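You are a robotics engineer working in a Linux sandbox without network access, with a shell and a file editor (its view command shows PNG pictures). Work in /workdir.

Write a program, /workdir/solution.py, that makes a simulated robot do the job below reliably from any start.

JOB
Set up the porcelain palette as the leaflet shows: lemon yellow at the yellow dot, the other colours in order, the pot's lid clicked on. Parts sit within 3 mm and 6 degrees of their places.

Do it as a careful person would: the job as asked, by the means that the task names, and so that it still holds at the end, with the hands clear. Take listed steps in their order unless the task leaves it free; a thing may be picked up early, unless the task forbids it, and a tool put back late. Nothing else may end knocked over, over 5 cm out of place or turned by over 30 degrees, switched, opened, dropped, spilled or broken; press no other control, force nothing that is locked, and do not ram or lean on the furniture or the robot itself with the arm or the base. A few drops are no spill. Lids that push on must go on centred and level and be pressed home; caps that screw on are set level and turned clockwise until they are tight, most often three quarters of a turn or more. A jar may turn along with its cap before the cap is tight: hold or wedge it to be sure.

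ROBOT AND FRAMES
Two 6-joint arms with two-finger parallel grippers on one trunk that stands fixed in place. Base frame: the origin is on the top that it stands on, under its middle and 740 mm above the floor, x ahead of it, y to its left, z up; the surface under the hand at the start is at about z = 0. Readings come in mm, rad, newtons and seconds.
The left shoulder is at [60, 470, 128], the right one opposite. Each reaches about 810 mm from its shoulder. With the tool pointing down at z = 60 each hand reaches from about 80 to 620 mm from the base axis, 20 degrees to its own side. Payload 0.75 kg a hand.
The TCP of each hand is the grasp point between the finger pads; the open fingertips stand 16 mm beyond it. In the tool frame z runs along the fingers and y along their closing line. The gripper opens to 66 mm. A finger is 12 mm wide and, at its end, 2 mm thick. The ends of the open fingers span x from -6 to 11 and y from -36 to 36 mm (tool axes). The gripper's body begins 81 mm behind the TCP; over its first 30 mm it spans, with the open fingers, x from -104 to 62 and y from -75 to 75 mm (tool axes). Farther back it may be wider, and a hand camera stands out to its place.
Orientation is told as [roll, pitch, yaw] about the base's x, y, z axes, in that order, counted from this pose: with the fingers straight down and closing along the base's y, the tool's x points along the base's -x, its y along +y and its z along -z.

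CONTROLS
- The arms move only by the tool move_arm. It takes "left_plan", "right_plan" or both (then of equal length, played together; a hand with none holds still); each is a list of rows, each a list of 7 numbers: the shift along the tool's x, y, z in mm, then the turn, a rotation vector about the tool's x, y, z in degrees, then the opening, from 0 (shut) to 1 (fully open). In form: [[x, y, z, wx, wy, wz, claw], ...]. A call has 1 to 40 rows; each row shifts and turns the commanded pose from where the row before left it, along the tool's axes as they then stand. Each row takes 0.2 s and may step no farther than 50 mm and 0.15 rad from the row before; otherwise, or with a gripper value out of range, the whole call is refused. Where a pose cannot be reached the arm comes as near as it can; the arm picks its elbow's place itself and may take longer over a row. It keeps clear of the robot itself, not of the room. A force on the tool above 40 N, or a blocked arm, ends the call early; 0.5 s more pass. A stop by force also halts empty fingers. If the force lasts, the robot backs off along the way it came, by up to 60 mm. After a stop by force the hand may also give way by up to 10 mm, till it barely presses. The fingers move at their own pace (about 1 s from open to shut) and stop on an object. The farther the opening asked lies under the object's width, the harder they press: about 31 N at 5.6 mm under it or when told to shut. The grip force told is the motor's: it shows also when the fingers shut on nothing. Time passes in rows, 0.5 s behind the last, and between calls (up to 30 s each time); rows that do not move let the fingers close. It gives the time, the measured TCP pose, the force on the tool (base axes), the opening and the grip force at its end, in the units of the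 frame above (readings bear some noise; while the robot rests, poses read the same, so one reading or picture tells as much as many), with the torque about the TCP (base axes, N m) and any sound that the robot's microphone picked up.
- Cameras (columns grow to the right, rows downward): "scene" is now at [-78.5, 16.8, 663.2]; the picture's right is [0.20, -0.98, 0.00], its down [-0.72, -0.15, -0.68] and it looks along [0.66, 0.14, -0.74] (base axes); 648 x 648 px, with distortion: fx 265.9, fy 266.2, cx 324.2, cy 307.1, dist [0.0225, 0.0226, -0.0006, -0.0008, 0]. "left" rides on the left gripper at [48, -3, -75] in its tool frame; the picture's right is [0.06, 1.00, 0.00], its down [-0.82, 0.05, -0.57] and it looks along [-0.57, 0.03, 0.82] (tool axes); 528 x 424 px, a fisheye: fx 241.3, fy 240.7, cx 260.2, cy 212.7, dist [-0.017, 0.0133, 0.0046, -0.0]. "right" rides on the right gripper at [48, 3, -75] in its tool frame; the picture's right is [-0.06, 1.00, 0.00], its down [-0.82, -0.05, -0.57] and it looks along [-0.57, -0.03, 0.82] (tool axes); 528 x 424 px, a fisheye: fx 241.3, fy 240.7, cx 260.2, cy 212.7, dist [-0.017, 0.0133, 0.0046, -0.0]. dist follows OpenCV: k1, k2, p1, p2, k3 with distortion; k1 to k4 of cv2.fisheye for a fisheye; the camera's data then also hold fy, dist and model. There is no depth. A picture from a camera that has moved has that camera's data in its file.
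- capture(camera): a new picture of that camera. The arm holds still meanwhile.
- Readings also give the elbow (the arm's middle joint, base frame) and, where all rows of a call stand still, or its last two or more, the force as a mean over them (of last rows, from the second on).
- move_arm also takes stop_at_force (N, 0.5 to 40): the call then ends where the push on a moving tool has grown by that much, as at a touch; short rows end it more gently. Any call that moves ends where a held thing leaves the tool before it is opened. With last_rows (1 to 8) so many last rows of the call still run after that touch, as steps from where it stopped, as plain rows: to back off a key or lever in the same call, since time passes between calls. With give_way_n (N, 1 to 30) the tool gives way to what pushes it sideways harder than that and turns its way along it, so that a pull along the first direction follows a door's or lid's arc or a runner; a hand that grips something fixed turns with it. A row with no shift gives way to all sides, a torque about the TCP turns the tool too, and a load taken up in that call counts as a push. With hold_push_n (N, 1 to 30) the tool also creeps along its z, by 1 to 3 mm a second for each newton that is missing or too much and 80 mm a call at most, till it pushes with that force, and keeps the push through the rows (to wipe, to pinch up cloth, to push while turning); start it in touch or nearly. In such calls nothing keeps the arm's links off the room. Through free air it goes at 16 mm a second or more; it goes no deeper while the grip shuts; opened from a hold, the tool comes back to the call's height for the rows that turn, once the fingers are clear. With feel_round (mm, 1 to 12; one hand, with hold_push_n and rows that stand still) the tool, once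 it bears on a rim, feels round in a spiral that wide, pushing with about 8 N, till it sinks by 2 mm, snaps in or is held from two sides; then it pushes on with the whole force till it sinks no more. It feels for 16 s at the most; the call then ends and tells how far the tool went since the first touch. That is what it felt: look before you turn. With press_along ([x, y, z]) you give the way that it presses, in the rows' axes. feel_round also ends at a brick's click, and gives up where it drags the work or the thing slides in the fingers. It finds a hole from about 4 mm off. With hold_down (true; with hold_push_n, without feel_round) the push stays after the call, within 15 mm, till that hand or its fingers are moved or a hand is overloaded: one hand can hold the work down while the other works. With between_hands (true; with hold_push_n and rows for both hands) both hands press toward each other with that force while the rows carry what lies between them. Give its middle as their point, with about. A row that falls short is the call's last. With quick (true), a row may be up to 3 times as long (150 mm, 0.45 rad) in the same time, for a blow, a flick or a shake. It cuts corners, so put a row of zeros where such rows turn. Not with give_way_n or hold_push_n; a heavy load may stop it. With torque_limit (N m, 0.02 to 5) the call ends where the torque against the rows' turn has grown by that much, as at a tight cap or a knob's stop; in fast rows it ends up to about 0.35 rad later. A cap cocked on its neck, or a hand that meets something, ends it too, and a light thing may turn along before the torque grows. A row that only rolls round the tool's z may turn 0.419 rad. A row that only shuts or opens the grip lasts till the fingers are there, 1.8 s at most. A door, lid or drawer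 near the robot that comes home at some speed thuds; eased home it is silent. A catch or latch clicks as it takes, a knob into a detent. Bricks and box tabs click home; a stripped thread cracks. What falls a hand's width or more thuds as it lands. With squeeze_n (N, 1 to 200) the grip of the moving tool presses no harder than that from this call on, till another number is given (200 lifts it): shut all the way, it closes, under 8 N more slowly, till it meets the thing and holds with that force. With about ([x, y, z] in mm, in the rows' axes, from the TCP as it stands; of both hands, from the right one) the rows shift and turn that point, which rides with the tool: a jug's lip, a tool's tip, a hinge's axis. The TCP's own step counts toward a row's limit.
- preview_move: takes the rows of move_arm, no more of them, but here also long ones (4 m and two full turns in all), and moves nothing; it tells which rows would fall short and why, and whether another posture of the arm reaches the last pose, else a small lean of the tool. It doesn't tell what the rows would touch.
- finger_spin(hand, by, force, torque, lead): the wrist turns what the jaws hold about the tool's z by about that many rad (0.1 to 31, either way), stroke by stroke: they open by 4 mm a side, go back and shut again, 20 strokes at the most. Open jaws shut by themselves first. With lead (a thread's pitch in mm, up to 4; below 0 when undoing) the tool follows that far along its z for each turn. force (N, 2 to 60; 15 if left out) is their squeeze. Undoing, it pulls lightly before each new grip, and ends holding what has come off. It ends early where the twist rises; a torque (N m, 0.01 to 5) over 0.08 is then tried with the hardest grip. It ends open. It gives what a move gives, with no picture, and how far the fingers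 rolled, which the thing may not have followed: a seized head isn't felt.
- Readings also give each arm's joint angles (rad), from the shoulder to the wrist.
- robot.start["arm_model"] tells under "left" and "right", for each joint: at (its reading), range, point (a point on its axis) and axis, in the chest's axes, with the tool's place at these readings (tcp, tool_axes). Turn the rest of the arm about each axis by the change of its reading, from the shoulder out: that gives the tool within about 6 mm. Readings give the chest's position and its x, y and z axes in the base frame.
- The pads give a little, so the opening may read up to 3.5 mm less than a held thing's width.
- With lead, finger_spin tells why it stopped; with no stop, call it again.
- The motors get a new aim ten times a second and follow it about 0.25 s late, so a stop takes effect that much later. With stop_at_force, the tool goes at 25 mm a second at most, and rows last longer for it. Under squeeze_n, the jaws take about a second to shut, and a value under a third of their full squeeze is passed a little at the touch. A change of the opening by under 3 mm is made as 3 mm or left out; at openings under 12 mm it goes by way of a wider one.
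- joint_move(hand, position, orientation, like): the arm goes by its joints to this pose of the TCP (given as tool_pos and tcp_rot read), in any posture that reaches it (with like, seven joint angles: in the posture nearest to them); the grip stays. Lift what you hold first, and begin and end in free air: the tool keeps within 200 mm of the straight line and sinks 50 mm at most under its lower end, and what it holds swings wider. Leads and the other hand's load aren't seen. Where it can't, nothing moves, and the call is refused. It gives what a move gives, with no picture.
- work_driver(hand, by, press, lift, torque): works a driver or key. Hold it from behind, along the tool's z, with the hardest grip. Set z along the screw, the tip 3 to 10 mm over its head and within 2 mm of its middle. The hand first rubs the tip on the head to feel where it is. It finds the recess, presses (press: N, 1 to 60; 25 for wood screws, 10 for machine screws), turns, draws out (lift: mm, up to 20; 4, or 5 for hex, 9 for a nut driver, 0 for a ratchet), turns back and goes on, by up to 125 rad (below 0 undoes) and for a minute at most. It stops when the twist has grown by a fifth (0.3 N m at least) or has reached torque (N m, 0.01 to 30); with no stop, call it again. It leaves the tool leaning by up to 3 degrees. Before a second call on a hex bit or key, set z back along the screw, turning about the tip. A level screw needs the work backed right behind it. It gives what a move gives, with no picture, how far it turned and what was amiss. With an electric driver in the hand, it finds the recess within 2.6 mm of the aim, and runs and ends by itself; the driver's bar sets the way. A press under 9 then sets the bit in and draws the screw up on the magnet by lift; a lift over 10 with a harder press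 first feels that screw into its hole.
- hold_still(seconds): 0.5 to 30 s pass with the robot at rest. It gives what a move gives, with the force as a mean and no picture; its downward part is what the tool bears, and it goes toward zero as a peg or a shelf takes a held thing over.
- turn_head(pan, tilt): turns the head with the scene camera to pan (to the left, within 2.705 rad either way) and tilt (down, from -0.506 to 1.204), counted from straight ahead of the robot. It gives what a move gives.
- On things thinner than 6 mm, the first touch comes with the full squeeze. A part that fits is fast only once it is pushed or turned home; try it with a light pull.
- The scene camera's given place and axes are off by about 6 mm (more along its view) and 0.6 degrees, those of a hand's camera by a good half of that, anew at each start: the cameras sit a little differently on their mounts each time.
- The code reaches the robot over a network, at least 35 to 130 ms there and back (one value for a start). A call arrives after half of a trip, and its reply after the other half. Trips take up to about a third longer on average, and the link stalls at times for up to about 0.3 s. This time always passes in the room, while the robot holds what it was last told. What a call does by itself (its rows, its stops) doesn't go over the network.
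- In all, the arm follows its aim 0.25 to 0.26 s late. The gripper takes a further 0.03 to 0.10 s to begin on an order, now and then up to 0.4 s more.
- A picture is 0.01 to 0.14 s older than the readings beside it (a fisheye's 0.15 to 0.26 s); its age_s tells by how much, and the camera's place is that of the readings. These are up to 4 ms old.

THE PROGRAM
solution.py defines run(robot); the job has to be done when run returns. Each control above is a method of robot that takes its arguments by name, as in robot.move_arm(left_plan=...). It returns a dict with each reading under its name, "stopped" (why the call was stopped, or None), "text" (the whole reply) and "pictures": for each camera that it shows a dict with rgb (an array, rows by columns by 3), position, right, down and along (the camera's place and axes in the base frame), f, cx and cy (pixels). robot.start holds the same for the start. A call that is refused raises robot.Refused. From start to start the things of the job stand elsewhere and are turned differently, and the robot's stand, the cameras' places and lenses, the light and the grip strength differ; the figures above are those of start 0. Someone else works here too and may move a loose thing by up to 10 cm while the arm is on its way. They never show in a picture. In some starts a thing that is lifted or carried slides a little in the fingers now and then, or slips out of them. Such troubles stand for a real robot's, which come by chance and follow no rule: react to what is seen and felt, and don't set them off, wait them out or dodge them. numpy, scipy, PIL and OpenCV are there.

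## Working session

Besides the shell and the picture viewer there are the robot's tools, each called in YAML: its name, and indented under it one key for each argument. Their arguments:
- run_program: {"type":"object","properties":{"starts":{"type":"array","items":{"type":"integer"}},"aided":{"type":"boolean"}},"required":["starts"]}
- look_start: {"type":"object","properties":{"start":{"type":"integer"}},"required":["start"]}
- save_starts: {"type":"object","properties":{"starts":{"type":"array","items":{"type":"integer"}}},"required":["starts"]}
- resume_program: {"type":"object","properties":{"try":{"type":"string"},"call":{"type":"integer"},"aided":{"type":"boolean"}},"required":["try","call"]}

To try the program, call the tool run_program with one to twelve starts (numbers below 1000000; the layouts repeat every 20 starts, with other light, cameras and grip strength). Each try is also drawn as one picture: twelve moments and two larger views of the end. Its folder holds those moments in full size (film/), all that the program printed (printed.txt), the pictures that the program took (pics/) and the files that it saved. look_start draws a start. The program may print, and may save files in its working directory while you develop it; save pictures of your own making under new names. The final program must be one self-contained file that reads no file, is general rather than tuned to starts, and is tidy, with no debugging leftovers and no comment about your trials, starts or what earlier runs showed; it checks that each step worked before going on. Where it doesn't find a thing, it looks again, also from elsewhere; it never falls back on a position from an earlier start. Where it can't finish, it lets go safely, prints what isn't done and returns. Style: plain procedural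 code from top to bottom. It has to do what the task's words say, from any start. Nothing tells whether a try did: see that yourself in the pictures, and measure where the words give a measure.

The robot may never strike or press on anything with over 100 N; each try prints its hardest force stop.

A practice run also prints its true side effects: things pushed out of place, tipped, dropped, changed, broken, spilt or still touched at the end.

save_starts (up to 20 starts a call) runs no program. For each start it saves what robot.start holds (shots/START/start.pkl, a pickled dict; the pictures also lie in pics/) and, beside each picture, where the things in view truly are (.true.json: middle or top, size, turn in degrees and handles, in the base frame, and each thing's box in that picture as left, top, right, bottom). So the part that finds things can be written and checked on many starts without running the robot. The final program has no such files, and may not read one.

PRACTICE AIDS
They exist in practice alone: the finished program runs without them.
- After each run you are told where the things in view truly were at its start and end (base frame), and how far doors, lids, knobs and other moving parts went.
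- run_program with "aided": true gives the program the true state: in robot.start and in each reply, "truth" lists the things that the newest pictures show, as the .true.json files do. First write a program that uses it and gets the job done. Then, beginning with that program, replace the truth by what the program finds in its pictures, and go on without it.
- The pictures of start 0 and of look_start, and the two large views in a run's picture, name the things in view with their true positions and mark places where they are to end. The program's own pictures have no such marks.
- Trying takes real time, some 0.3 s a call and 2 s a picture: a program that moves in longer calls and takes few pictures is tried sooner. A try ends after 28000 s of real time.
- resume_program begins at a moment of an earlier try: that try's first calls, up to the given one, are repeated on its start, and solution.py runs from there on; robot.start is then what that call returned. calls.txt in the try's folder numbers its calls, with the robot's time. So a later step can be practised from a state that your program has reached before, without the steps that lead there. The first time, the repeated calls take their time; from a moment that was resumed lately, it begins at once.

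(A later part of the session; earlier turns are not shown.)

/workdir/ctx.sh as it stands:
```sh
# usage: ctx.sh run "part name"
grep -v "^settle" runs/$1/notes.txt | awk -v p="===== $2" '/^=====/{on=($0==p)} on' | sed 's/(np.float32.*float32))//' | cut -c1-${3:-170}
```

View /workdir/v/a.png

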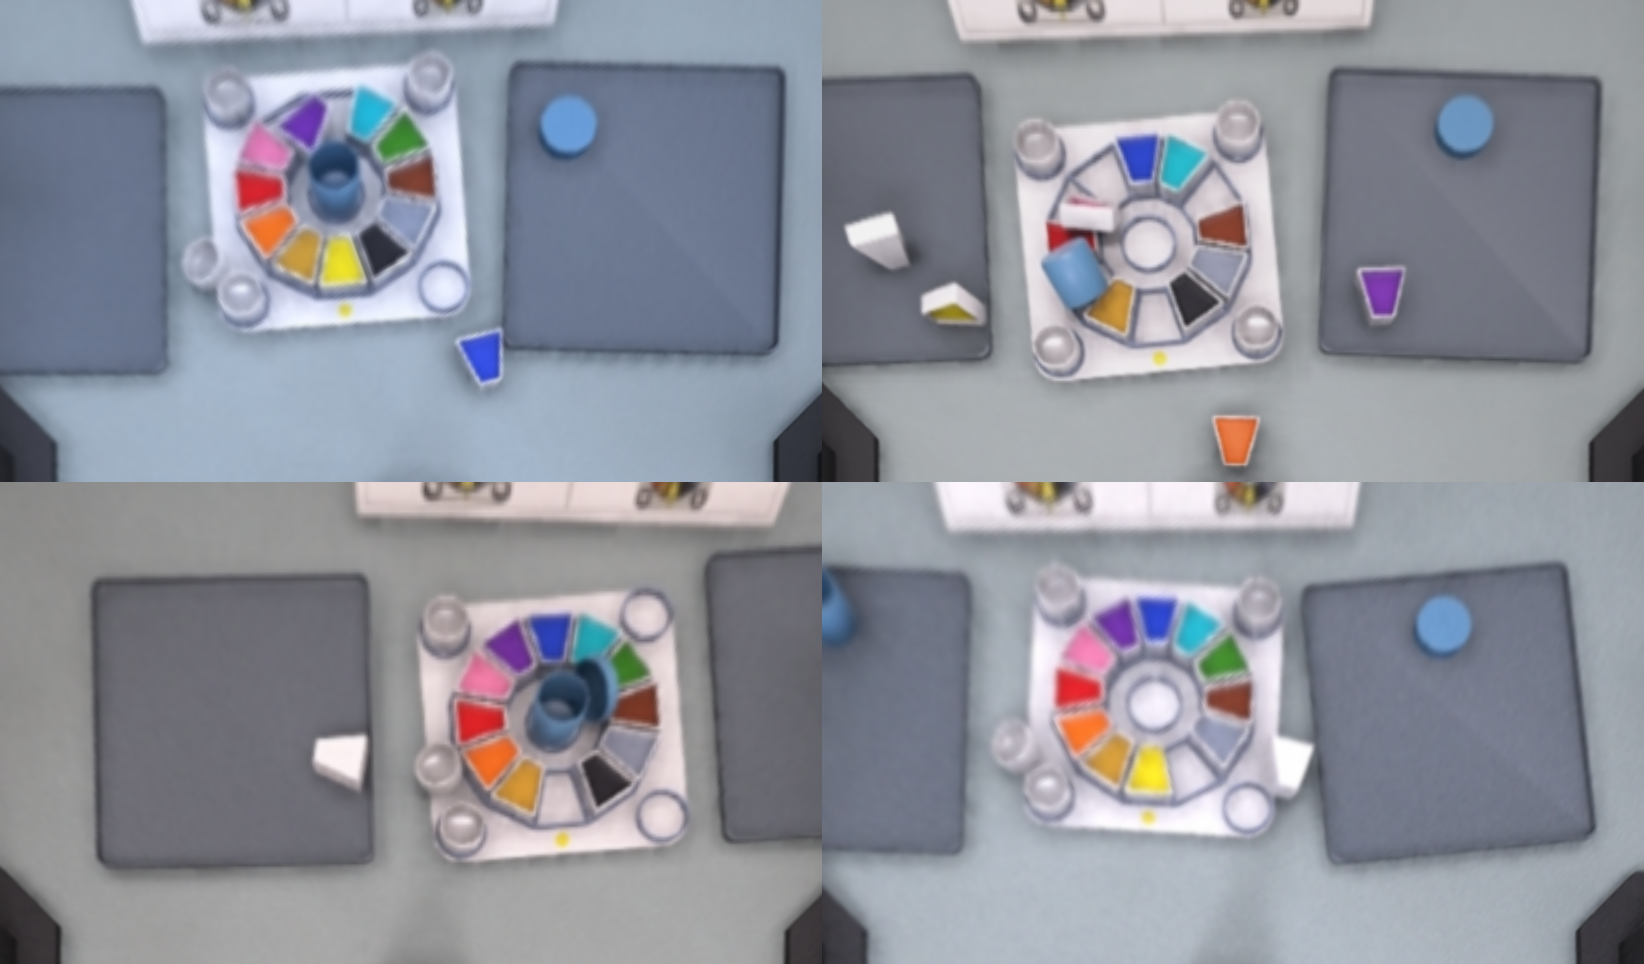

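```bash
cd /workdir && ls && wc -l p*.py && cat build.sh && cat cx.sh && cat sm.sh
```

```text
build.sh
cal.py
ctx.sh
cx.sh
dev.py
devdrop.py
devlog.py
e1.py
e2.py
e3.py
e4.py
ed.py
exp.py
exp2.py
fingers.pkl
mkpal.py
mkset.py
mont.py
o0.pkl
o1.pkl
o1.txt
o2.txt
p0_geom.py
p1_vis.py
p2_models.py
p3_find.py
p4_motion.py
p5_plan.py
p6_job.py
pal.pkl
palref.pkl
pics
plot.py
runs
seated.pkl
set.pkl
sheet.py
shots
sm.sh
solution.py
start0
t1.py
t10.py
t11.py
t12.py
t13.py
t14.py
t15.py
t16.py
t17.py
t18.py
t19.py
t2.py
t20.py
t21.py
t22.py
t23.py
t24.py
t25.py
t26.py
t27.py
t28.py
t29.py
t3.py
t30.py
t31.py
t32.py
t33.py
t34.py
t35.py
t36.py
t37.py
t38.py
t39.py
t4.py
t40.py
t41.py
t42.py
t43.py
t44.py
t45.py
t46.py
t5.py
t6.py
t7.py
t8.py
t9.py
tail.py
v
   57 p0_geom.py
  145 p1_vis.py
  165 p2_models.py
  154 p3_find.py
  218 p4_motion.py
  122 p5_plan.py
  409 p6_job.py
   13 plot.py
 1283 total
cat p[0-9]_*.py "$@" > solution.py
sh ctx.sh "$1" "$2" 200 | grep -E "^(survey|found|plan|first|second|gripped|held|seated|RESULT|PRINT|height|off|#view${3})" | awk '/^#view/{v=$2;next}{print v": "$0}'
for d in runs/$1*; do echo "== $d"; awk '/^=====/{if(n>1)printf "%s:%d ",p,n; p=$2$3;n=0} /^seated\?/{n++} END{if(n>1)printf "%s:%d",p,n; print ""}' $d/notes.txt
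grep -c "heard: snap" $d/notes.txt; grep "^TEXT" $d/notes.txt | grep -v "heard: snap" | cut -c1-170 | head -5;  grep RESULT $d/notes.txt | awk '$NF<0.9 || $(NF-1)<0.65'; grep "^RESULT" $d/notes.txt | tail -1; grep "^bear" $d/notes.txt | tail -1; done
```

```bash
cd /workdir && cat p0_geom.py p1_vis.py p2_models.py
```

```text
import cv2
import numpy as np
from scipy.optimize import linear_sum_assignment
from scipy.spatial.transform import Rotation

inv = np.linalg.inv
norm = np.linalg.norm
DOWN = np.diag([-1.0, 1.0, -1.0, 1.0])


def frame(rotation, position):
    pose = np.eye(4)
    pose[:3, :3], pose[:3, 3] = rotation, position
    return pose


def shift(x=0.0, y=0.0, z=0.0):
    return frame(np.eye(3), (x, y, z))


def twist(step):
    """Pose from a shift (mm) and a rotation vector (degrees)."""
    return frame(cv2.Rodrigues(np.radians(np.array(step[3:], float)))[0], step[:3])


def untwist(pose):
    return np.r_[pose[:3, 3], Rotation.from_matrix(pose[:3, :3]).as_rotvec(degrees=True)]


def flat(x, y, z, yaw):
    return twist([x, y, z, 0, 0, yaw])


def yaw_of(pose):
    return np.degrees(np.arctan2(pose[1, 0] - pose[0, 1], pose[0, 0] + pose[1, 1]))


def upright(pose):
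    return flat(*pose[:3, 3], yaw_of(pose))


def tilt_of(pose):
    return np.degrees(np.arccos(np.clip(pose[2, 2], -1, 1)))


def wrap(angle, period=360.0):
    return (angle + period / 2) % period - period / 2


def unit(angle):
    return np.array([np.cos(np.radians(angle)), np.sin(np.radians(angle))])


def carry(pose, points):
    return points @ pose[:3, :3].T + pose[:3, 3]


# ---------------------------------------------------------------- pictures and edge fitting

def camera_pose(picture):
    axes = np.array([picture["right"], picture["down"], picture["along"]], float).T
    return frame(Rotation.from_matrix(axes).as_matrix(), picture["position"])


def make_view(picture):
    """A picture with its lens, its nominal pose and the channels that edges are sought in."""
    rgb = cv2.GaussianBlur(np.asarray(picture["rgb"], np.float32), (0, 0), 0.7)
    rows, columns = np.indices(rgb.shape[:2])
    free = (columns > 3) & (columns < rgb.shape[1] - 4) & (rows > 3) & (rows < rgb.shape[0] - 4)
    if picture["model"] == "fisheye":
        free &= np.hypot(columns - picture["cx"], rows - picture["cy"]) < 1.05 * picture["f"]
    view = {key: picture[key] for key in ("f", "fy", "cx", "cy", "dist", "model")}
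    return dict(view, rgb=rgb, free=free, white=np.percentile(rgb[free], 96, axis=0), pose=camera_pose(picture))


def project(view, points):
    """Pixels of points that are given in the camera's frame."""
    x, y, z = points[..., 0], points[..., 1], points[..., 2]
    k = view["dist"]
    if view["model"] == "fisheye":
        radius = np.hypot(x, y) + 1e-9
        angle = np.arctan2(radius, z)
        square = angle * angle
        scale = angle * (1 + square * (k[0] + square * (k[1] + square * (k[2] + square * k[3])))) / radius
        u, v = x * scale, y * scale
    else:
        x, y = x / np.maximum(z, 1e-3), y / np.maximum(z, 1e-3)
        square = x * x + y * y
        scale = 1 + square * (k[0] + square * (k[1] + square * k[4]))
        u = x * scale + 2 * k[2] * x * y + k[3] * (square + 2 * x * x)
        v = y * scale + 2 * k[3] * x * y + k[2] * (square + 2 * y * y)
    return np.stack([view["f"] * u + view["cx"], view["fy"] * v + view["cy"]], -1)


def pixels_at(image, pixels):
    """Bilinear samples of an image at an (n, m, 2) array of pixels."""
    pixels = np.clip(pixels, -1e4, 1e4).astype(np.float32)
    return cv2.remap(image, pixels, None, cv2.INTER_LINEAR, borderMode=cv2.BORDER_REPLICATE)


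def is_free(view, pixels):
    free = view["free"]
    columns = np.clip(np.rint(pixels[..., 0]), 0, free.shape[1] - 1).astype(int)
    rows = np.clip(np.rint(pixels[..., 1]), 0, free.shape[0] - 1).astype(int)
    return free[rows, columns]


def line_edge(start, end, count, trim=0.0):
    """Edge samples (point, tangent, 0); seen from above, the channel is higher to the right of the tangent."""
    start, end = np.array(start, float), np.array(end, float)
    length = norm(end - start)
    tangent = (end - start) / length
    points = start + np.linspace(trim, length - trim, count)[:, None] * tangent
    return np.c_[points, np.tile(tangent, (count, 1)), np.zeros(count)]


def ring_edge(centre, radius, z, count, outward):
    """Edge samples on a level circle; outward is +1 where the channel is higher outside."""
    cos, sin = unit((np.arange(count) + 0.5) * 360 / count)
    return np.c_[centre[0] + radius * cos, centre[1] + radius * sin, np.full(count, float(z)),
                 -sin * outward, cos * outward, np.zeros((count, 2))]


def either_way(edges):
    """Mark edge samples as an outline, against which the background may be higher or lower."""
    return np.c_[edges[:, :6], np.ones(len(edges))]


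def facing(edges, eye):
    """Which level edges have the eye on their higher side."""
    return (eye[0] - edges[:, 0]) * edges[:, 4] - (eye[1] - edges[:, 1]) * edges[:, 3] > 0


def edge_pixels(view, pose, edges):
    """Pixels of edge samples and the unit normals toward their higher side."""
    pixels = project(view, carry(pose, edges[:, :3]))
    tangent = project(view, carry(pose, edges[:, :3] + 0.1 * edges[:, 3:6])) - pixels
    tangent /= norm(tangent, axis=1)[:, None] + 1e-12
    return pixels, np.c_[-tangent[:, 1], tangent[:, 0]]


def seek_edges(channel, pixels, normals, either, reach):
    """Offset along each normal to the best edge within reach, and its sense: 1 rising, -1 falling, 0 none."""
    steps = np.arange(-reach - 1, reach + 1.01, 0.5)
    line = pixels[:, None] + normals[:, None] * steps[None, :, None]
    across = np.c_[-normals[:, 1], normals[:, 0]][:, None]
    profile = sum(pixels_at(channel, line + across * side) for side in (-1.5, 0, 1.5)) / 3
    rise = profile[:, 2:] - profile[:, :-2]
    slope = np.where(either[:, None], abs(rise), rise)
    before, peak, after, steps = slope[:, :-2], slope[:, 1:-1], slope[:, 2:], steps[2:-2]
    merit = peak * (peak >= before) * (peak >= after) * (peak > 2) / (1 + (steps / reach) ** 2)
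    at = np.arange(len(pixels)), merit.argmax(1)
    bend = np.minimum(before[at] - 2 * peak[at] + after[at], -1e-6)
    offsets = steps[at[1]] + np.clip(0.25 * (before[at] - after[at]) / bend, -0.5, 0.5)
    return offsets, np.sign(rise[:, 1:-1][at]) * (merit[at] > 0)


def fit_edges(view, channel, model, pose, spread, reaches):
    """Refine a model's pose in the camera's frame; spread (mm, degrees) says how far the guess may be off.

    Gives the pose, the number of samples that lie on an edge and the number of samples in view.
    """
    guess, swell = pose, 0.0
    stiffness = 1 / np.r_[spread, 0.3] ** 2
    nudges = [twist(0.01 * row) for row in np.eye(6)]
    for reach in reaches:
        edges = model(inv(pose)[:3, 3])
        pixels, normals = edge_pixels(view, pose, edges)
        shown = is_free(view, pixels)
        if shown.sum() < 8:
            return guess, 0, 1
        edges, pixels, normals = edges[shown], pixels[shown], normals[shown]
        offsets, sense = seek_edges(channel, pixels, normals, edges[:, 6], reach)
        target = pixels + normals * offsets[:, None]
        slopes = [((project(view, carry(pose @ nudge, edges[:, :3])) - pixels) * normals).sum(1) / 0.01
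                  for nudge in nudges]
        jacobian = np.c_[np.array(slopes).T, sense]
        for scale in (reach / 2, reach / 4, reach / 5):
            miss = ((target - project(view, carry(pose, edges[:, :3]))) * normals).sum(1) - swell * sense
            weight = abs(sense) / (1 + (miss / scale) ** 2) / max(1.0, reach / 3) ** 2
            pull = jacobian.T @ (weight * miss) - stiffness * np.r_[untwist(inv(guess) @ pose), swell]
            step = np.linalg.solve(jacobian.T @ (jacobian * weight[:, None]) + np.diag(stiffness), pull)
            pose, swell = pose @ twist(step[:6]), swell + step[6]
    return pose, int(abs(sense) @ (abs(miss) < 0.9)), len(edges)


def best_guesses(view, channel, edges, poses, blur, count):
    """The poses at which a model's edges best agree with the blurred picture."""
    soft = cv2.GaussianBlur(channel, (0, 0), blur)
    slope = np.dstack([cv2.Sobel(soft, -1, 1, 0), cv2.Sobel(soft, -1, 0, 1)])
    size = norm(slope, axis=2, keepdims=True)
    slope *= view["free"][..., None] / (size + np.percentile(size, 75) + 1e-3)
    poses = np.array(poses)
    ends = [project(view, np.einsum("kij,nj->kni", poses[:, :3, :3], points) + poses[:, None, :3, 3])
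            for points in (edges[:, :3], edges[:, :3] + 0.1 * edges[:, 3:6])]
    tangent = ends[1] - ends[0]
    tangent /= norm(tangent, axis=2, keepdims=True) + 1e-12
    seen = pixels_at(slope.astype(np.float32), ends[0])
    merit = seen[..., 1] * tangent[..., 0] - seen[..., 0] * tangent[..., 1]
    return list(poses[np.argsort(-np.where(edges[:, 6], abs(merit), merit).sum(1))[:count]])


# ---------------------------------------------------------------- shapes

FLOOR, RIB_TOP, TRAY = 8.0, 13.2, 4.0
POCKET_RADIUS, CORNER, HALF_PLATE = 75.0, 100.9, 127.7
SLOPE = np.tan(np.radians(15))
HEIGHT = dict(well=20.0, cup=20.0, pot=42.2, lid=11.5)
RADIUS = dict(cup=21.8, pot=25.0, lid=28.0)
PAINTS = {"lemon yellow": (1.06, 1.0, 0.22), "ochre": (0.85, 0.64, 0.23), "orange": (1.02, 0.5, 0.16),
          "scarlet": (0.87, 0.14, 0.17), "rose": (1.02, 0.59, 0.77), "violet": (0.56, 0.27, 0.8),
          "ultramarine": (0.2, 0.32, 0.87), "turquoise": (0.18, 0.84, 0.91), "sap green": (0.29, 0.61, 0.21),
          "burnt sienna": (0.57, 0.29, 0.21), "slate grey": (0.62, 0.66, 0.74), "lamp black": (0.19, 0.18, 0.2)}


def list_parts():
    """The parts in the leaflet's order, each with its seat in the palette's frame; the dot lies toward -x."""
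    parts = [dict(name=name, kind="well", colour=colour,
                  seat=flat(*POCKET_RADIUS * unit(180 - 30 * k), FLOOR, 90 - 30 * k))
             for k, (name, colour) in enumerate(PAINTS.items())]
    parts += [dict(name=f"cup {k + 1}", kind="cup", colour=(0.78, 0.77, 0.78),
                   seat=flat(*CORNER * 2 ** 0.5 * unit(45 + 90 * k), FLOOR, 0)) for k in range(4)]
    parts.append(dict(name="pot", kind="pot", colour=(0.27, 0.43, 0.6), seat=shift(z=FLOOR)))
    parts.append(dict(name="lid", kind="lid", colour=(0.42, 0.65, 0.87), seat=shift(z=FLOOR + 35.7)))
    return [dict(part, pose=None, known=False, placed=False, misses=[], failed=[]) for part in parts]


def well_corners(inset=0.0):
    """Outline of a paint well, anticlockwise; its wide end lies toward +y."""
    end = 25.0 - inset
    middle = 18.1 - inset / np.cos(np.radians(15))
    narrow, wide = middle - end * SLOPE, middle + end * SLOPE
    return np.array([(narrow, -end), (wide, end), (-wide, end), (-narrow, -end)])


def outline(kind, z):
    corners = well_corners() if kind == "well" else RADIUS[kind] * unit(np.arange(0, 360, 22.5)).T
    return np.c_[corners, np.full(len(corners), z)]


def outside(kind, points):
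    """How far points, in a part's frame, lie outside its outline as seen from above."""
    x, y = points[..., 0], points[..., 1]
    if kind == "well":
        return np.maximum(abs(y) - 25.0, (abs(x) - 18.1 - y * SLOPE) * np.cos(np.radians(15)))
    return np.hypot(x, y) - RADIUS[kind]


def loop_edge(corners, z, outward, spacing, trim):
    """Edge samples round an anticlockwise polygon."""
    sides = []
    for start, end in zip(corners, np.roll(corners, -1, 0)):
        start, end = (start, end)[::outward]
        sides.append(line_edge([*start, z], [*end, z], int((norm(end - start) - 2 * trim) / spacing) + 1, trim))
    return np.vstack(sides)


def rib_outline():
    """Both sides of all the palette's blue ribs, at their top."""
    edges = []
    for apothem, outward in ((46.3, -1), (49.6, 1), (100.4, -1), (103.6, 1)):
        corners = unit(15 + 30 * np.arange(12)).T * apothem / np.cos(np.radians(15))
        edges.append(loop_edge(corners, RIB_TOP, outward, 4.5, 5))
    for angle in range(15, 360, 30):
        spoke = np.vstack([line_edge([56, -1.6, RIB_TOP], [98, -1.6, RIB_TOP], 9),
                           line_edge([98, 1.6, RIB_TOP], [56, 1.6, RIB_TOP], 9)])
        edges.append(move_edges(flat(0, 0, 0, angle), spoke))
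    edges += [ring_edge((0, 0), 25.4, RIB_TOP, 32, -1), ring_edge((0, 0), 28.6, RIB_TOP, 32, 1)]
    for x in (-CORNER, CORNER):
        for y in (-CORNER, CORNER):
            edges += [ring_edge((x, y), 22.4, RIB_TOP, 28, -1), ring_edge((x, y), 25.4, RIB_TOP, 28, 1)]
    return np.vstack(edges)


def move_edges(pose, edges):
    return np.c_[carry(pose, edges[:, :3]), edges[:, 3:6] @ pose[:3, :3].T, edges[:, 6]]


RIBS = rib_outline()
PLATE = loop_edge(HALF_PLATE * np.array([(1, -1), (1, 1), (-1, 1), (-1, -1)]), FLOOR, -1, 8, 25)
WELL_RIM = loop_edge(well_corners(0.1), 20, -1, 3.5, 3)
WELL_INSIDE = loop_edge(well_corners(2.1), 20, 1, 3.5, 3)
WELL_PAINT = loop_edge(well_corners(2.1), 16.7, 1, 3.5, 3)


def part_edges(kind, eye, seated):
    """The edges of a part that show from an eye in its frame; a seat hides its foot."""
    if kind == "well":
        return np.vstack([WELL_RIM, WELL_INSIDE, WELL_PAINT[~facing(WELL_PAINT, eye)]])
    radius, height = RADIUS[kind], HEIGHT[kind]
    top = ring_edge((0, 0), radius, height, 48, -1)
    near = ~facing(top, eye)
    edges = [top[~near], ring_edge((0, 0), radius - 0.6, 0, 48, -1)[near & (kind == "lid" or not seated)]]
    if norm(eye[:2]) > radius + 10:
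        for side in (-1, 1):
            x, y = radius * unit(np.degrees(np.arctan2(eye[1], eye[0]) + side * np.arccos(radius / norm(eye[:2]))))
            edges.append(line_edge(*[(x, y, height), (x, y, 3)][::side], int(height / 5), 2))
    inside = ring_edge((0, 0), radius - (2.2 if kind == "cup" else 2.5), height, 48, 1)
    if kind == "cup":
        return np.vstack([either_way(np.vstack(edges)), inside])
    return np.vstack(edges + [inside[near & (kind == "pot")]])


def palette_edges(placed, eye):
    """The edges of the palette and of the wells in it that show well from an eye in its frame."""
    ribs = RIBS.copy()
    ribs[facing(ribs, eye), 2] = FLOOR
    paints = []
    for part in placed:
        ribs = ribs[outside(part["kind"], carry(inv(part["seat"]), ribs[:, :3])) > 2.2]
        if part["kind"] == "well":
            near = facing(WELL_INSIDE, carry(inv(part["seat"]), eye))
            paints.append(move_edges(part["seat"], np.vstack([WELL_INSIDE[near], WELL_PAINT[~near]])))
    edges = np.vstack([ribs, PLATE[facing(PLATE, eye)], *paints])
    rays = (eye - edges[:, :3]) / np.maximum(eye[2] - edges[:, 2:3], 1.0)
    shown = norm(rays[:, :2], axis=1) < 2.0
    for part in placed:
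        for z in np.arange(part["seat"][2, 3] + HEIGHT[part["kind"]], RIB_TOP, -7.0):
            rise = z - edges[:, 2:3]
            crossing = carry(inv(part["seat"]), edges[:, :3] + rays * rise)
            shown &= (outside(part["kind"], crossing) > 1.5) | (rise[:, 0] < 4)
    return edges[shown]


def channel_of(kind, rgb):
    """The mix of colours in which a kind of part stands out."""
    return 1.5 * (rgb[..., 2] - rgb[..., 0]) if kind in ("pot", "lid") else rgb.min(-1)


def finger_outline(opening, side):
    """One finger's silhouette in the tool's frame, from its knuckle over its tip and back along its pad."""
    points = np.array([(21, 90, -25), (18.9, 10.6, -25), (8.1, 1, 16.3), (8.1, 0, 16.3), (-1.7, 0, 16.3),
                       (-14, 0, -57), (-19, 0, -90), (21, 90, -90)])
    return (points + (0, opening / 2 + 0.7, 0)) * (1, side, 1)


def finger_edges(opening):
    edges = []
    for side in (-1, 1):
        points = finger_outline(opening, side)
        for first, count, trim in ((1, 14, 4), (3, 4, 2.5), (4, 16, 5)):
            edges.append(line_edge(*points[first:first + 2][::side], count, trim))
    return np.vstack(edges)


def without(view, polygon, margin):
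    """A view in which a polygon of pixels and a margin round it are no longer free."""
    polygon = np.rint(np.clip(polygon, -2000, 2000)).astype(np.int32)
    cover = np.zeros(view["free"].shape, np.uint8)
    cv2.fillPoly(cover, [polygon], 1)
    cv2.polylines(cover, [polygon], True, 1, 2 * margin + 1)
    return dict(view, free=view["free"] & (cover == 0))


def without_fingers(view, mount, opening):
    for side in (-1, 1):
        corners = carry(inv(mount), finger_outline(opening, side))
        dense = np.linspace(corners, np.roll(corners, -1, 0), 8, endpoint=False, axis=1).reshape(-1, 3)
        view = without(view, project(view, dense), 4)
    return view


def without_part(view, kind, pose):
    corners = np.vstack([outline(kind, 0), outline(kind, HEIGHT[kind])])
    return without(view, cv2.convexHull(np.float32(project(view, carry(inv(view["pose"]) @ pose, corners)))), 6)
```

```bash
cd /workdir && cat p3_find.py p4_motion.py
```

```text
# ---------------------------------------------------------------- finding things

GRAIN = 2.0


def grid_of(left, right, near, far, z):
    """Points of a level plane, GRAIN apart, with x along the columns and y along the rows."""
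    xs, ys = np.meshgrid(np.arange(near, far + 0.1, GRAIN), np.arange(right, left + 0.1, GRAIN))
    return np.dstack([xs, ys, np.full(xs.shape, float(z))])


def colours_at(view, points):
    """The colours that a view shows at an (n, m, 3) array of points, and where it shows any."""
    pixels = project(view, carry(inv(view["pose"]), points))
    return pixels_at(view["rgb"], pixels), is_free(view, pixels)


def likeness(image, shown, stencil, mask):
    """Normalised correlation of the shown parts of an image with a stencil, less where much is hidden."""
    def spread(values, kernel):
        return cv2.filter2D((values * shown).astype(np.float32), -1, (kernel / mask.sum()).astype(np.float32),
                            borderType=cv2.BORDER_CONSTANT)

    stencil = (stencil - stencil[mask].mean()) / stencil[mask].std() * mask
    share = np.maximum(spread(1, mask), 0.01)
    mean = spread(image, mask) / share
    variance = np.maximum(spread(image ** 2, mask) / share - mean ** 2, 0)
    return (spread(image, stencil) - mean * spread(1, stencil)) / np.sqrt((variance + 25) * np.maximum(share, 0.75))


def sharpened(image):
    return image - cv2.GaussianBlur(image, (0, 0), 5 / GRAIN)


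def shape_scores(view, kind, area, floor):
    """For each point of an area: how much it looks like a kind of part, at which yaw, and its colour.

    From near by a part is known by its rim; from the head a round one shows as a blob.
    """
    by_rim = kind == "well" or (view["model"] == "fisheye" and kind != "lid")
    rgb, shown = colours_at(view, grid_of(*area, floor + HEIGHT[kind] * (1.0 if by_rim else 0.5)))
    patch = grid_of(42, -42, -42, 42, 0)
    yaws = np.arange(0, 360, 12 if kind == "well" else 360)
    gaps = [outside(kind, carry(flat(0, 0, 0, -yaw), patch)) for yaw in yaws]
    image = channel_of(kind, rgb)
    if by_rim:
        image = sharpened(np.log(np.maximum(image, 0) + 30) * 150)
        scores = [likeness(image, shown, sharpened(np.exp(-((gap + 0.5) / 2.8) ** 2)), abs(gap + 3) < 9) / 0.65
                  for gap in gaps]
    else:
        scores = [likeness(image, shown, np.clip(-gaps[0] / 4, -1, 1), gaps[0] < 12) / 0.88]
    sample = abs(gaps[0] + 3) < 2.5 if by_rim and kind != "well" else abs(patch).max(2) < 9
    sums = cv2.filter2D(np.dstack([rgb, np.ones_like(image)]) * shown[..., None], -1, np.float32(sample))
    return np.max(scores, 0), yaws[np.argmax(scores, 0)], sums[..., :3] / np.maximum(sums[..., 3:], 1) / view["white"]


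def colour_miss(seen, colour):
    """How far colours are from a paint's, which may lie in the shade."""
    colour = np.array(colour)
    light = np.clip(seen @ colour / (colour @ colour), 0.55, 1.3)
    return norm(seen / light[..., None] - colour, axis=-1) + 0.15 * abs(1 - light)


def find_parts(view, parts, area, floor, expected, taken):
    """The poses of those of the parts that a view shows in an area, by name; expected places are favoured."""
    places, found = grid_of(*area, 0)[..., :2], {}
    vacant = np.ones(places.shape[:2], bool)
    for pose in taken:
        vacant &= norm(places - pose[:2, 3], axis=2) > 26
    for kind in ("well", "lid", "pot", "cup"):
        sought = [part for part in parts if part["kind"] == kind]
        if not sought:
            continue
        shape, yaws, colours = shape_scores(view, kind, area, floor)
        merits = {part["name"]: shape - 1.5 * colour_miss(colours, part["colour"]) for part in sought}
        for name in set(merits) & set(expected):
            merits[name] += 0.1 - np.minimum(norm(places - expected[name][:2, 3], axis=2) / 400, 0.25)
        while merits:
            name = max(merits, key=lambda name: (merits[name] * vacant).max())
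            merit = merits.pop(name) * vacant
            at = np.unravel_index(merit.argmax(), merit.shape)
            if merit[at] < LEAST_MERIT[kind]:
                break
            found[name] = flat(*places[at], floor, yaws[at])
            MERIT[name] = merit[at]
            vacant &= norm(places - places[at], axis=2) > 33
    return found


MERIT = {}
LEAST_MERIT = dict(well=0.4, lid=0.62, pot=0.4, cup=0.55)


def scatter(span, yaws=(0,), heights=(0,)):
    """Small level shifts and turns to try round a guess."""
    steps = np.linspace(-span, span, 2 * int(span / 1.5) + 1)
    return [flat(x, y, z, yaw) for x in steps for y in steps for z in heights for yaw in yaws]


def locate(view, channel, model, guess, trials, spread, coarse=False):
    """Fit a model at a guessed pose (base frame) and at the best of some trials round it.

    Gives its pose, the number of its edge samples that are found and their share of those in view.
    """
    guesses = [inv(view["pose"]) @ guess]
    edges = model(inv(guesses[0])[:3, 3])
    edges = edges[is_free(view, project(view, carry(guesses[0], edges[:, :3])))]
    if len(trials) and len(edges):
        guesses += best_guesses(view, channel, edges[::1 + len(edges) // 250], guesses[0] @ trials,
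                                *((2.5, 8) if coarse else (1.5, 5)))
    fits = [fit_edges(view, channel, model, pose, spread, (14, 10) * coarse + (7, 5, 4, 3, 2, 2)) for pose in guesses]
    pose, hits, shown = max(fits, key=lambda fit: fit[1])
    return view["pose"] @ pose, hits, hits / shown


def locate_part(view, kind, guess, trials, spread, seated=False):
    spread = spread if kind == "well" else [*spread[:5], 0.01]
    channel = channel_of(kind, view["rgb"])
    return locate(view, channel, lambda eye: part_edges(kind, eye, seated), guess, trials, spread)


def locate_palette(view, placed, guess, pivot, trials, spread, coarse=False):
    """Fit the palette; trials and spread count about a pivot, which is a pose in its frame."""
    def model(eye):
        return move_edges(inv(pivot), palette_edges(placed, carry(pivot, eye)))

    pose, hits, share = locate(view, view["rgb"].min(2), model, guess @ pivot, trials, spread, coarse)
    return pose @ inv(pivot), hits, share


def find_palette(view, placed):
    """The palette's pose with its yellow dot toward -x, or None."""
    grid, patch = grid_of(450, -450, 60, 640, FLOOR), grid_of(150, -150, -150, 150, 0)
    rgb, shown = colours_at(view, grid)
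    yaws, scores = np.arange(-45, 45, 6), []
    for yaw in yaws:
        local = abs(carry(flat(0, 0, 0, -yaw), patch)[..., :2])
        gap = local.max(2) - HALF_PLATE
        rings = np.exp(-((norm(local - CORNER, axis=2) - 24) / 4) ** 2)
        scores.append(likeness(rgb.min(2), shown, np.clip(-gap / 4, -1, 1) - 2 * rings,
                               (gap < 14) & (norm(local, axis=2) > 112)))
    turn, *at = np.unravel_index(np.argmax(scores), np.shape(scores))
    guess = flat(*grid[tuple(at)][:2], 0, yaws[turn])
    pose, hits, share = locate_palette(view, placed, guess, shift(), scatter(6, (-3, 0, 3)), [3, 3, 2, 0.3, 0.3, 3])
    turned = [pose @ flat(0, 0, 0, yaw) for yaw in range(0, 360, 90)]
    dots = [colours_at(view, carry(pose, grid_of(6, -6, -124, -110, FLOOR)))[0] / view["white"] for pose in turned]
    yellow = [(dot[..., :2].min(2) - dot[..., 2]).max() for dot in dots]
    MERIT['pal'] = (np.max(scores), hits, share, np.round(yellow, 2))
    pose = turned[np.argmax(yellow)]
    if share < 0.4 or max(yellow) < 0.15:
        return None
    return flat(*pose[:2, 3], 0, yaw_of(pose))


# ---------------------------------------------------------------- arms

JOINTS = [0, 1, 3, 4, 5, 6]
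FULL_OPENING = 66.0
STIFFNESS = np.array([70.0, 280.0, 200.0, 100.0, 150.0, 25.0]) * 1000
DITHER = np.array([0.006, 0.020, 0.012, 0.005, 0.007, 0.008])


def make_arm(robot, name):
    model = robot.start["arm_model"][name]
    chest = np.array(robot.start["chest position"])
    axes = np.array(model["axis"])[JOINTS]
    arm = dict(robot=robot, name=name, at=np.array(model["at"])[JOINTS], range=np.array(model["range"])[JOINTS],
               axis=axes / norm(axes, axis=1)[:, None], point=np.array(model["point"])[JOINTS] + chest,
               home=frame(Rotation.from_matrix(np.transpose(model["tool_axes"])).as_matrix(), model["tcp"] + chest),
               sag=np.zeros(6), opening=FULL_OPENING, offsets=[], parked=False, part=None, snapped=False)
    take_readings(arm, robot.start)
    arm.update(aim=arm["read"], mount=inv(arm["read"]) @ camera_pose(robot.start["pictures"][name]))
    return arm


def forward(arm, joints):
    """The tool's pose and its Jacobian at these joint angles."""
    pose, axes, points = np.eye(4), [], []
    for axis, point, angle in zip(arm["axis"], arm["point"], joints - arm["at"]):
        axes.append(pose[:3, :3] @ axis)
        points.append(carry(pose, point))
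        rotation = cv2.Rodrigues(axis * angle)[0]
        pose = pose @ frame(rotation, point - rotation @ point)
    pose = pose @ arm["home"]
    return pose, np.vstack([np.cross(axes, pose[:3, 3] - np.array(points)).T, np.transpose(axes)])


def solve(arm, goal, joints):
    """Joint angles for a tool pose, sought from a posture near by."""
    for _ in range(40):
        pose, jacobian = forward(arm, joints)
        turn = Rotation.from_matrix(goal[:3, :3] @ pose[:3, :3].T).as_rotvec()
        step = np.linalg.lstsq(jacobian, np.r_[goal[:3, 3] - pose[:3, 3], turn], rcond=None)[0]
        joints = joints + step * min(1.0, 0.3 / (abs(step).max() + 1e-12))
        if abs(step).max() < 1e-5:
            break
    return joints


def posture(arm, goal):
    """Joint angles for a tool pose in the usual posture: elbow up, wrist unflipped."""
    wrist = carry(goal, np.array([0, 0, -200.0])) - arm["point"][1]
    heading = np.degrees(np.arctan2(wrist[1], wrist[0]))
    roll = np.radians(wrap(yaw_of(goal @ DOWN) - heading))
    side = arm["axis"][0][2]
    return solve(arm, goal, np.array([side * np.radians(heading), 0.3, 1.4, 0.0, 1.5, -side * roll]))


def take_readings(arm, reply):
    name = arm["name"]
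    turn = Rotation.from_euler("xyz", reply[name + "_tcp_rot"]).as_matrix()
    arm["read"] = frame(turn, reply[name + "_tool_pos"]) @ DOWN
    arm["joints"] = solve(arm, arm["read"], np.array(reply[name + "_joint angles"])[JOINTS])
    arm["width"] = reply[name + "_grip_width"]
    arm["snapped"] = arm["snapped"] or "heard: snap" in reply["text"]
    arm["reply"] = reply


def rows_to(start, poses, claw):
    """Rows through poses and the pose they end at; they are rounded as the robot rounds them, so nothing adds up."""
    rows = []
    for pose in poses:
        step = np.round(untwist(inv(start) @ pose), 1)
        rows.append([*map(float, step), claw])
        start = start @ twist(step)
    return rows, start


def play(arm, poses, rest=0):
    """Send the commanded tool through these poses; a move that is cut short raises RuntimeError."""
    steps, claw = [arm["aim"]], arm["opening"] / FULL_OPENING
    for pose in poses:
        last, step = steps[-1], untwist(inv(steps[-1]) @ pose)
        count = int(max(1, np.ceil(max(norm(step[:3]) / 45, norm(step[3:]) / 8))))
        steps += [last @ twist(step * k / count) for k in range(1, count + 1)]
    rows, arm["aim"] = rows_to(steps[0], steps[1:], claw)
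    rows += [[0.0] * 6 + [claw]] * rest
    arm["parked"] = False
    for first in range(0, len(rows), 40):
        reply = arm["robot"].move_arm(**{arm["name"] + "_plan": rows[first:first + 40]})
        take_readings(arm, reply)
        if reply["stopped"] or "out of reach" in reply["text"]:
            arm["aim"] = arm["read"]
            raise RuntimeError(reply["stopped"] or "out of reach")
    return reply


def sagged(arm, joints):
    """The pose to command so that the arm comes to rest at these joint angles."""
    return forward(arm, joints + arm["sag"])[0]


def route(arm, goals, stride=30.0, swing=8.0):
    """Commanded poses along straight lines through the goals, the wrist turning the way its range allows."""
    poses, first = [], solve(arm, arm["aim"], arm["joints"])
    for goal in goals:
        last = posture(arm, goal) + arm["sag"]
        start, end = forward(arm, first)[0], forward(arm, last)[0]
        turned = [forward(arm, first + (last - first) * k)[0] for k in np.linspace(0, 1, 5)]
        turn = sum(norm(untwist(inv(a) @ b)[3:]) for a, b in zip(turned, turned[1:]))
        count = int(max(1, np.ceil(max(norm(end[:3, 3] - start[:3, 3]) / stride, turn / (0.95 * swing)))))
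        poses += [frame(forward(arm, first + (last - first) * k)[0][:3, :3], (start + (end - start) * k)[:3, 3])
                  for k in np.arange(1, count + 1) / count]
        first = last
    return poses


def raised(pose, height):
    return shift(z=max(0.0, height - pose[2, 3])) @ pose


def way_to(arm, goal, height):
    """Up to a safe height, across, and down to a goal."""
    return route(arm, [raised(arm["read"], height), raised(goal, height), goal])


def can_reach(arm, goal):
    """Whether the robot's own preview lets the tool come down to a goal, and somewhat nearer to its shoulder."""
    inward = (arm["point"][1] - goal[:3, 3]) * (1, 1, 0)
    poses = route(arm, [raised(goal, 170), shift(*inward * 8 / norm(inward) - (0, 0, 5)) @ goal], 1000, 100)
    reply = arm["robot"].preview_move(**{arm["name"] + "_plan": rows_to(arm["aim"], poses, 1.0)[0]})
    return "short" not in reply["text"]


def shake(arm, joints, count=10, size=1.0):
    """A dying wobble of all joints, which leaves them in the middle of their friction."""
    return [sagged(arm, joints + DITHER * size * (-1) ** (k // 2) * (1 - k / count)) for k in range(count)] + [
        sagged(arm, joints)]


def pressing(arm, goal, force):
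    """Joint angles that make the soft arm, held up at a goal, push straight down with a force."""
    joints = solve(arm, goal, arm["joints"])
    return joints - forward(arm, joints)[1][2] * force / STIFFNESS


def circling(arm, goal, force, radius):
    """One lap round a goal and back to it, pushing down and wobbling all the way."""
    laps = [shift(*radius * min(1.0, k / 2, (16 - k) / 2) * unit(30 * k)) @ goal for k in range(1, 17)]
    return [sagged(arm, pressing(arm, pose, force) + 0.6 * DITHER * (-1) ** (k // 2)) for k, pose in enumerate(laps)]


def settle(arm, goal, within, tries, lead=(), size=1.0):
    """Bring the read pose to a goal in free air, learning how far the joints sag; gives the miss."""
    joints = posture(arm, goal)
    for _ in range(tries):
        play(arm, list(lead) + shake(arm, joints, size=size), rest=1)
        lead = ()
        miss = arm["read"][:3, 3] - goal[:3, 3]
        gain = 0.8 if norm(miss) > 2 else 0.45
        arm["sag"] = np.clip(arm["sag"] + gain * np.clip(joints - arm["joints"], -0.03, 0.03), -0.08, 0.08)
        note("settle", miss, arm["sag"] * 1e3, joints)
        if norm(miss * (1, 1, 0.4)) < within:
            break
    return miss


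def park(arm, yaw=0):
    """Wait high up beside the work; the last move, by the joints, makes the commanded pose known again."""
    if arm["parked"]:
        return
    goal = flat(330, arm["point"][1][1], 260, yaw) @ DOWN
    play(arm, route(arm, [raised(arm["read"], 110), goal], 44)[:-1])
    take_readings(arm, arm["robot"].joint_move(
        hand=arm["name"], position=goal[:3, 3].tolist(), orientation=[0, 0, np.radians(yaw)],
        like=np.insert(posture(arm, goal), 2, 0).tolist()))
    arm["aim"], arm["parked"] = goal, not yaw


def set_opening(arm, opening, rest=4):
    arm["opening"] = float(np.clip(opening, 0, FULL_OPENING))
    return play(arm, [], rest=rest)


def hand_view(arm):
    """A picture from the hand, placed by the readings, with the fingers masked."""
    view = make_view(arm["robot"].capture(camera=arm["name"])["pictures"][arm["name"]])
    return without_fingers(dict(view, pose=arm["read"] @ arm["mount"]), arm["mount"], arm["width"])


def find_mount(arm):
    """Where the hand's camera really sits, from how the open fingers look, and how well they fit."""
    play(arm, [], rest=2)
    view = make_view(arm["robot"].capture(camera=arm["name"])["pictures"][arm["name"]])
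    channel = np.minimum(view["rgb"].max(2), 110)
    edges, nominal = finger_edges(arm["width"]), inv(view["pose"]) @ arm["read"]
    grid = np.arange(-9, 9.1, 1.5)
    guesses = [nominal @ shift(x, y, z) for x in grid for y in grid for z in grid]
    fits = [fit_edges(view, channel, lambda eye: edges, guess, [3, 3, 3, 0.2, 0.2, 0.2], (5, 3, 2))
            for guess in best_guesses(view, channel, edges, guesses, 2.5, 3)]
    pose, hits, shown = max(fits, key=lambda fit: fit[1])
    return inv(pose), hits / shown


def calibrate_mount(job, arm):
    best = 0.4
    for yaw in (0, 50, -50):
        park(arm, yaw)
        mount, share = find_mount(arm)
        note("mount", mount[:3, 3], share)
        if share >= best:
            arm["mount"], best = mount, share
        if best > 0.8:
            break


def offset_near(arm, pose):
    """How this arm's readings were last seen to differ from the survey near a pose."""
    near = sorted(arm["offsets"][::-1], key=lambda known: norm(known[0] - pose[:2, 3]) // 40)
    return shift(*near[0][1]) if near else np.eye(4)
```

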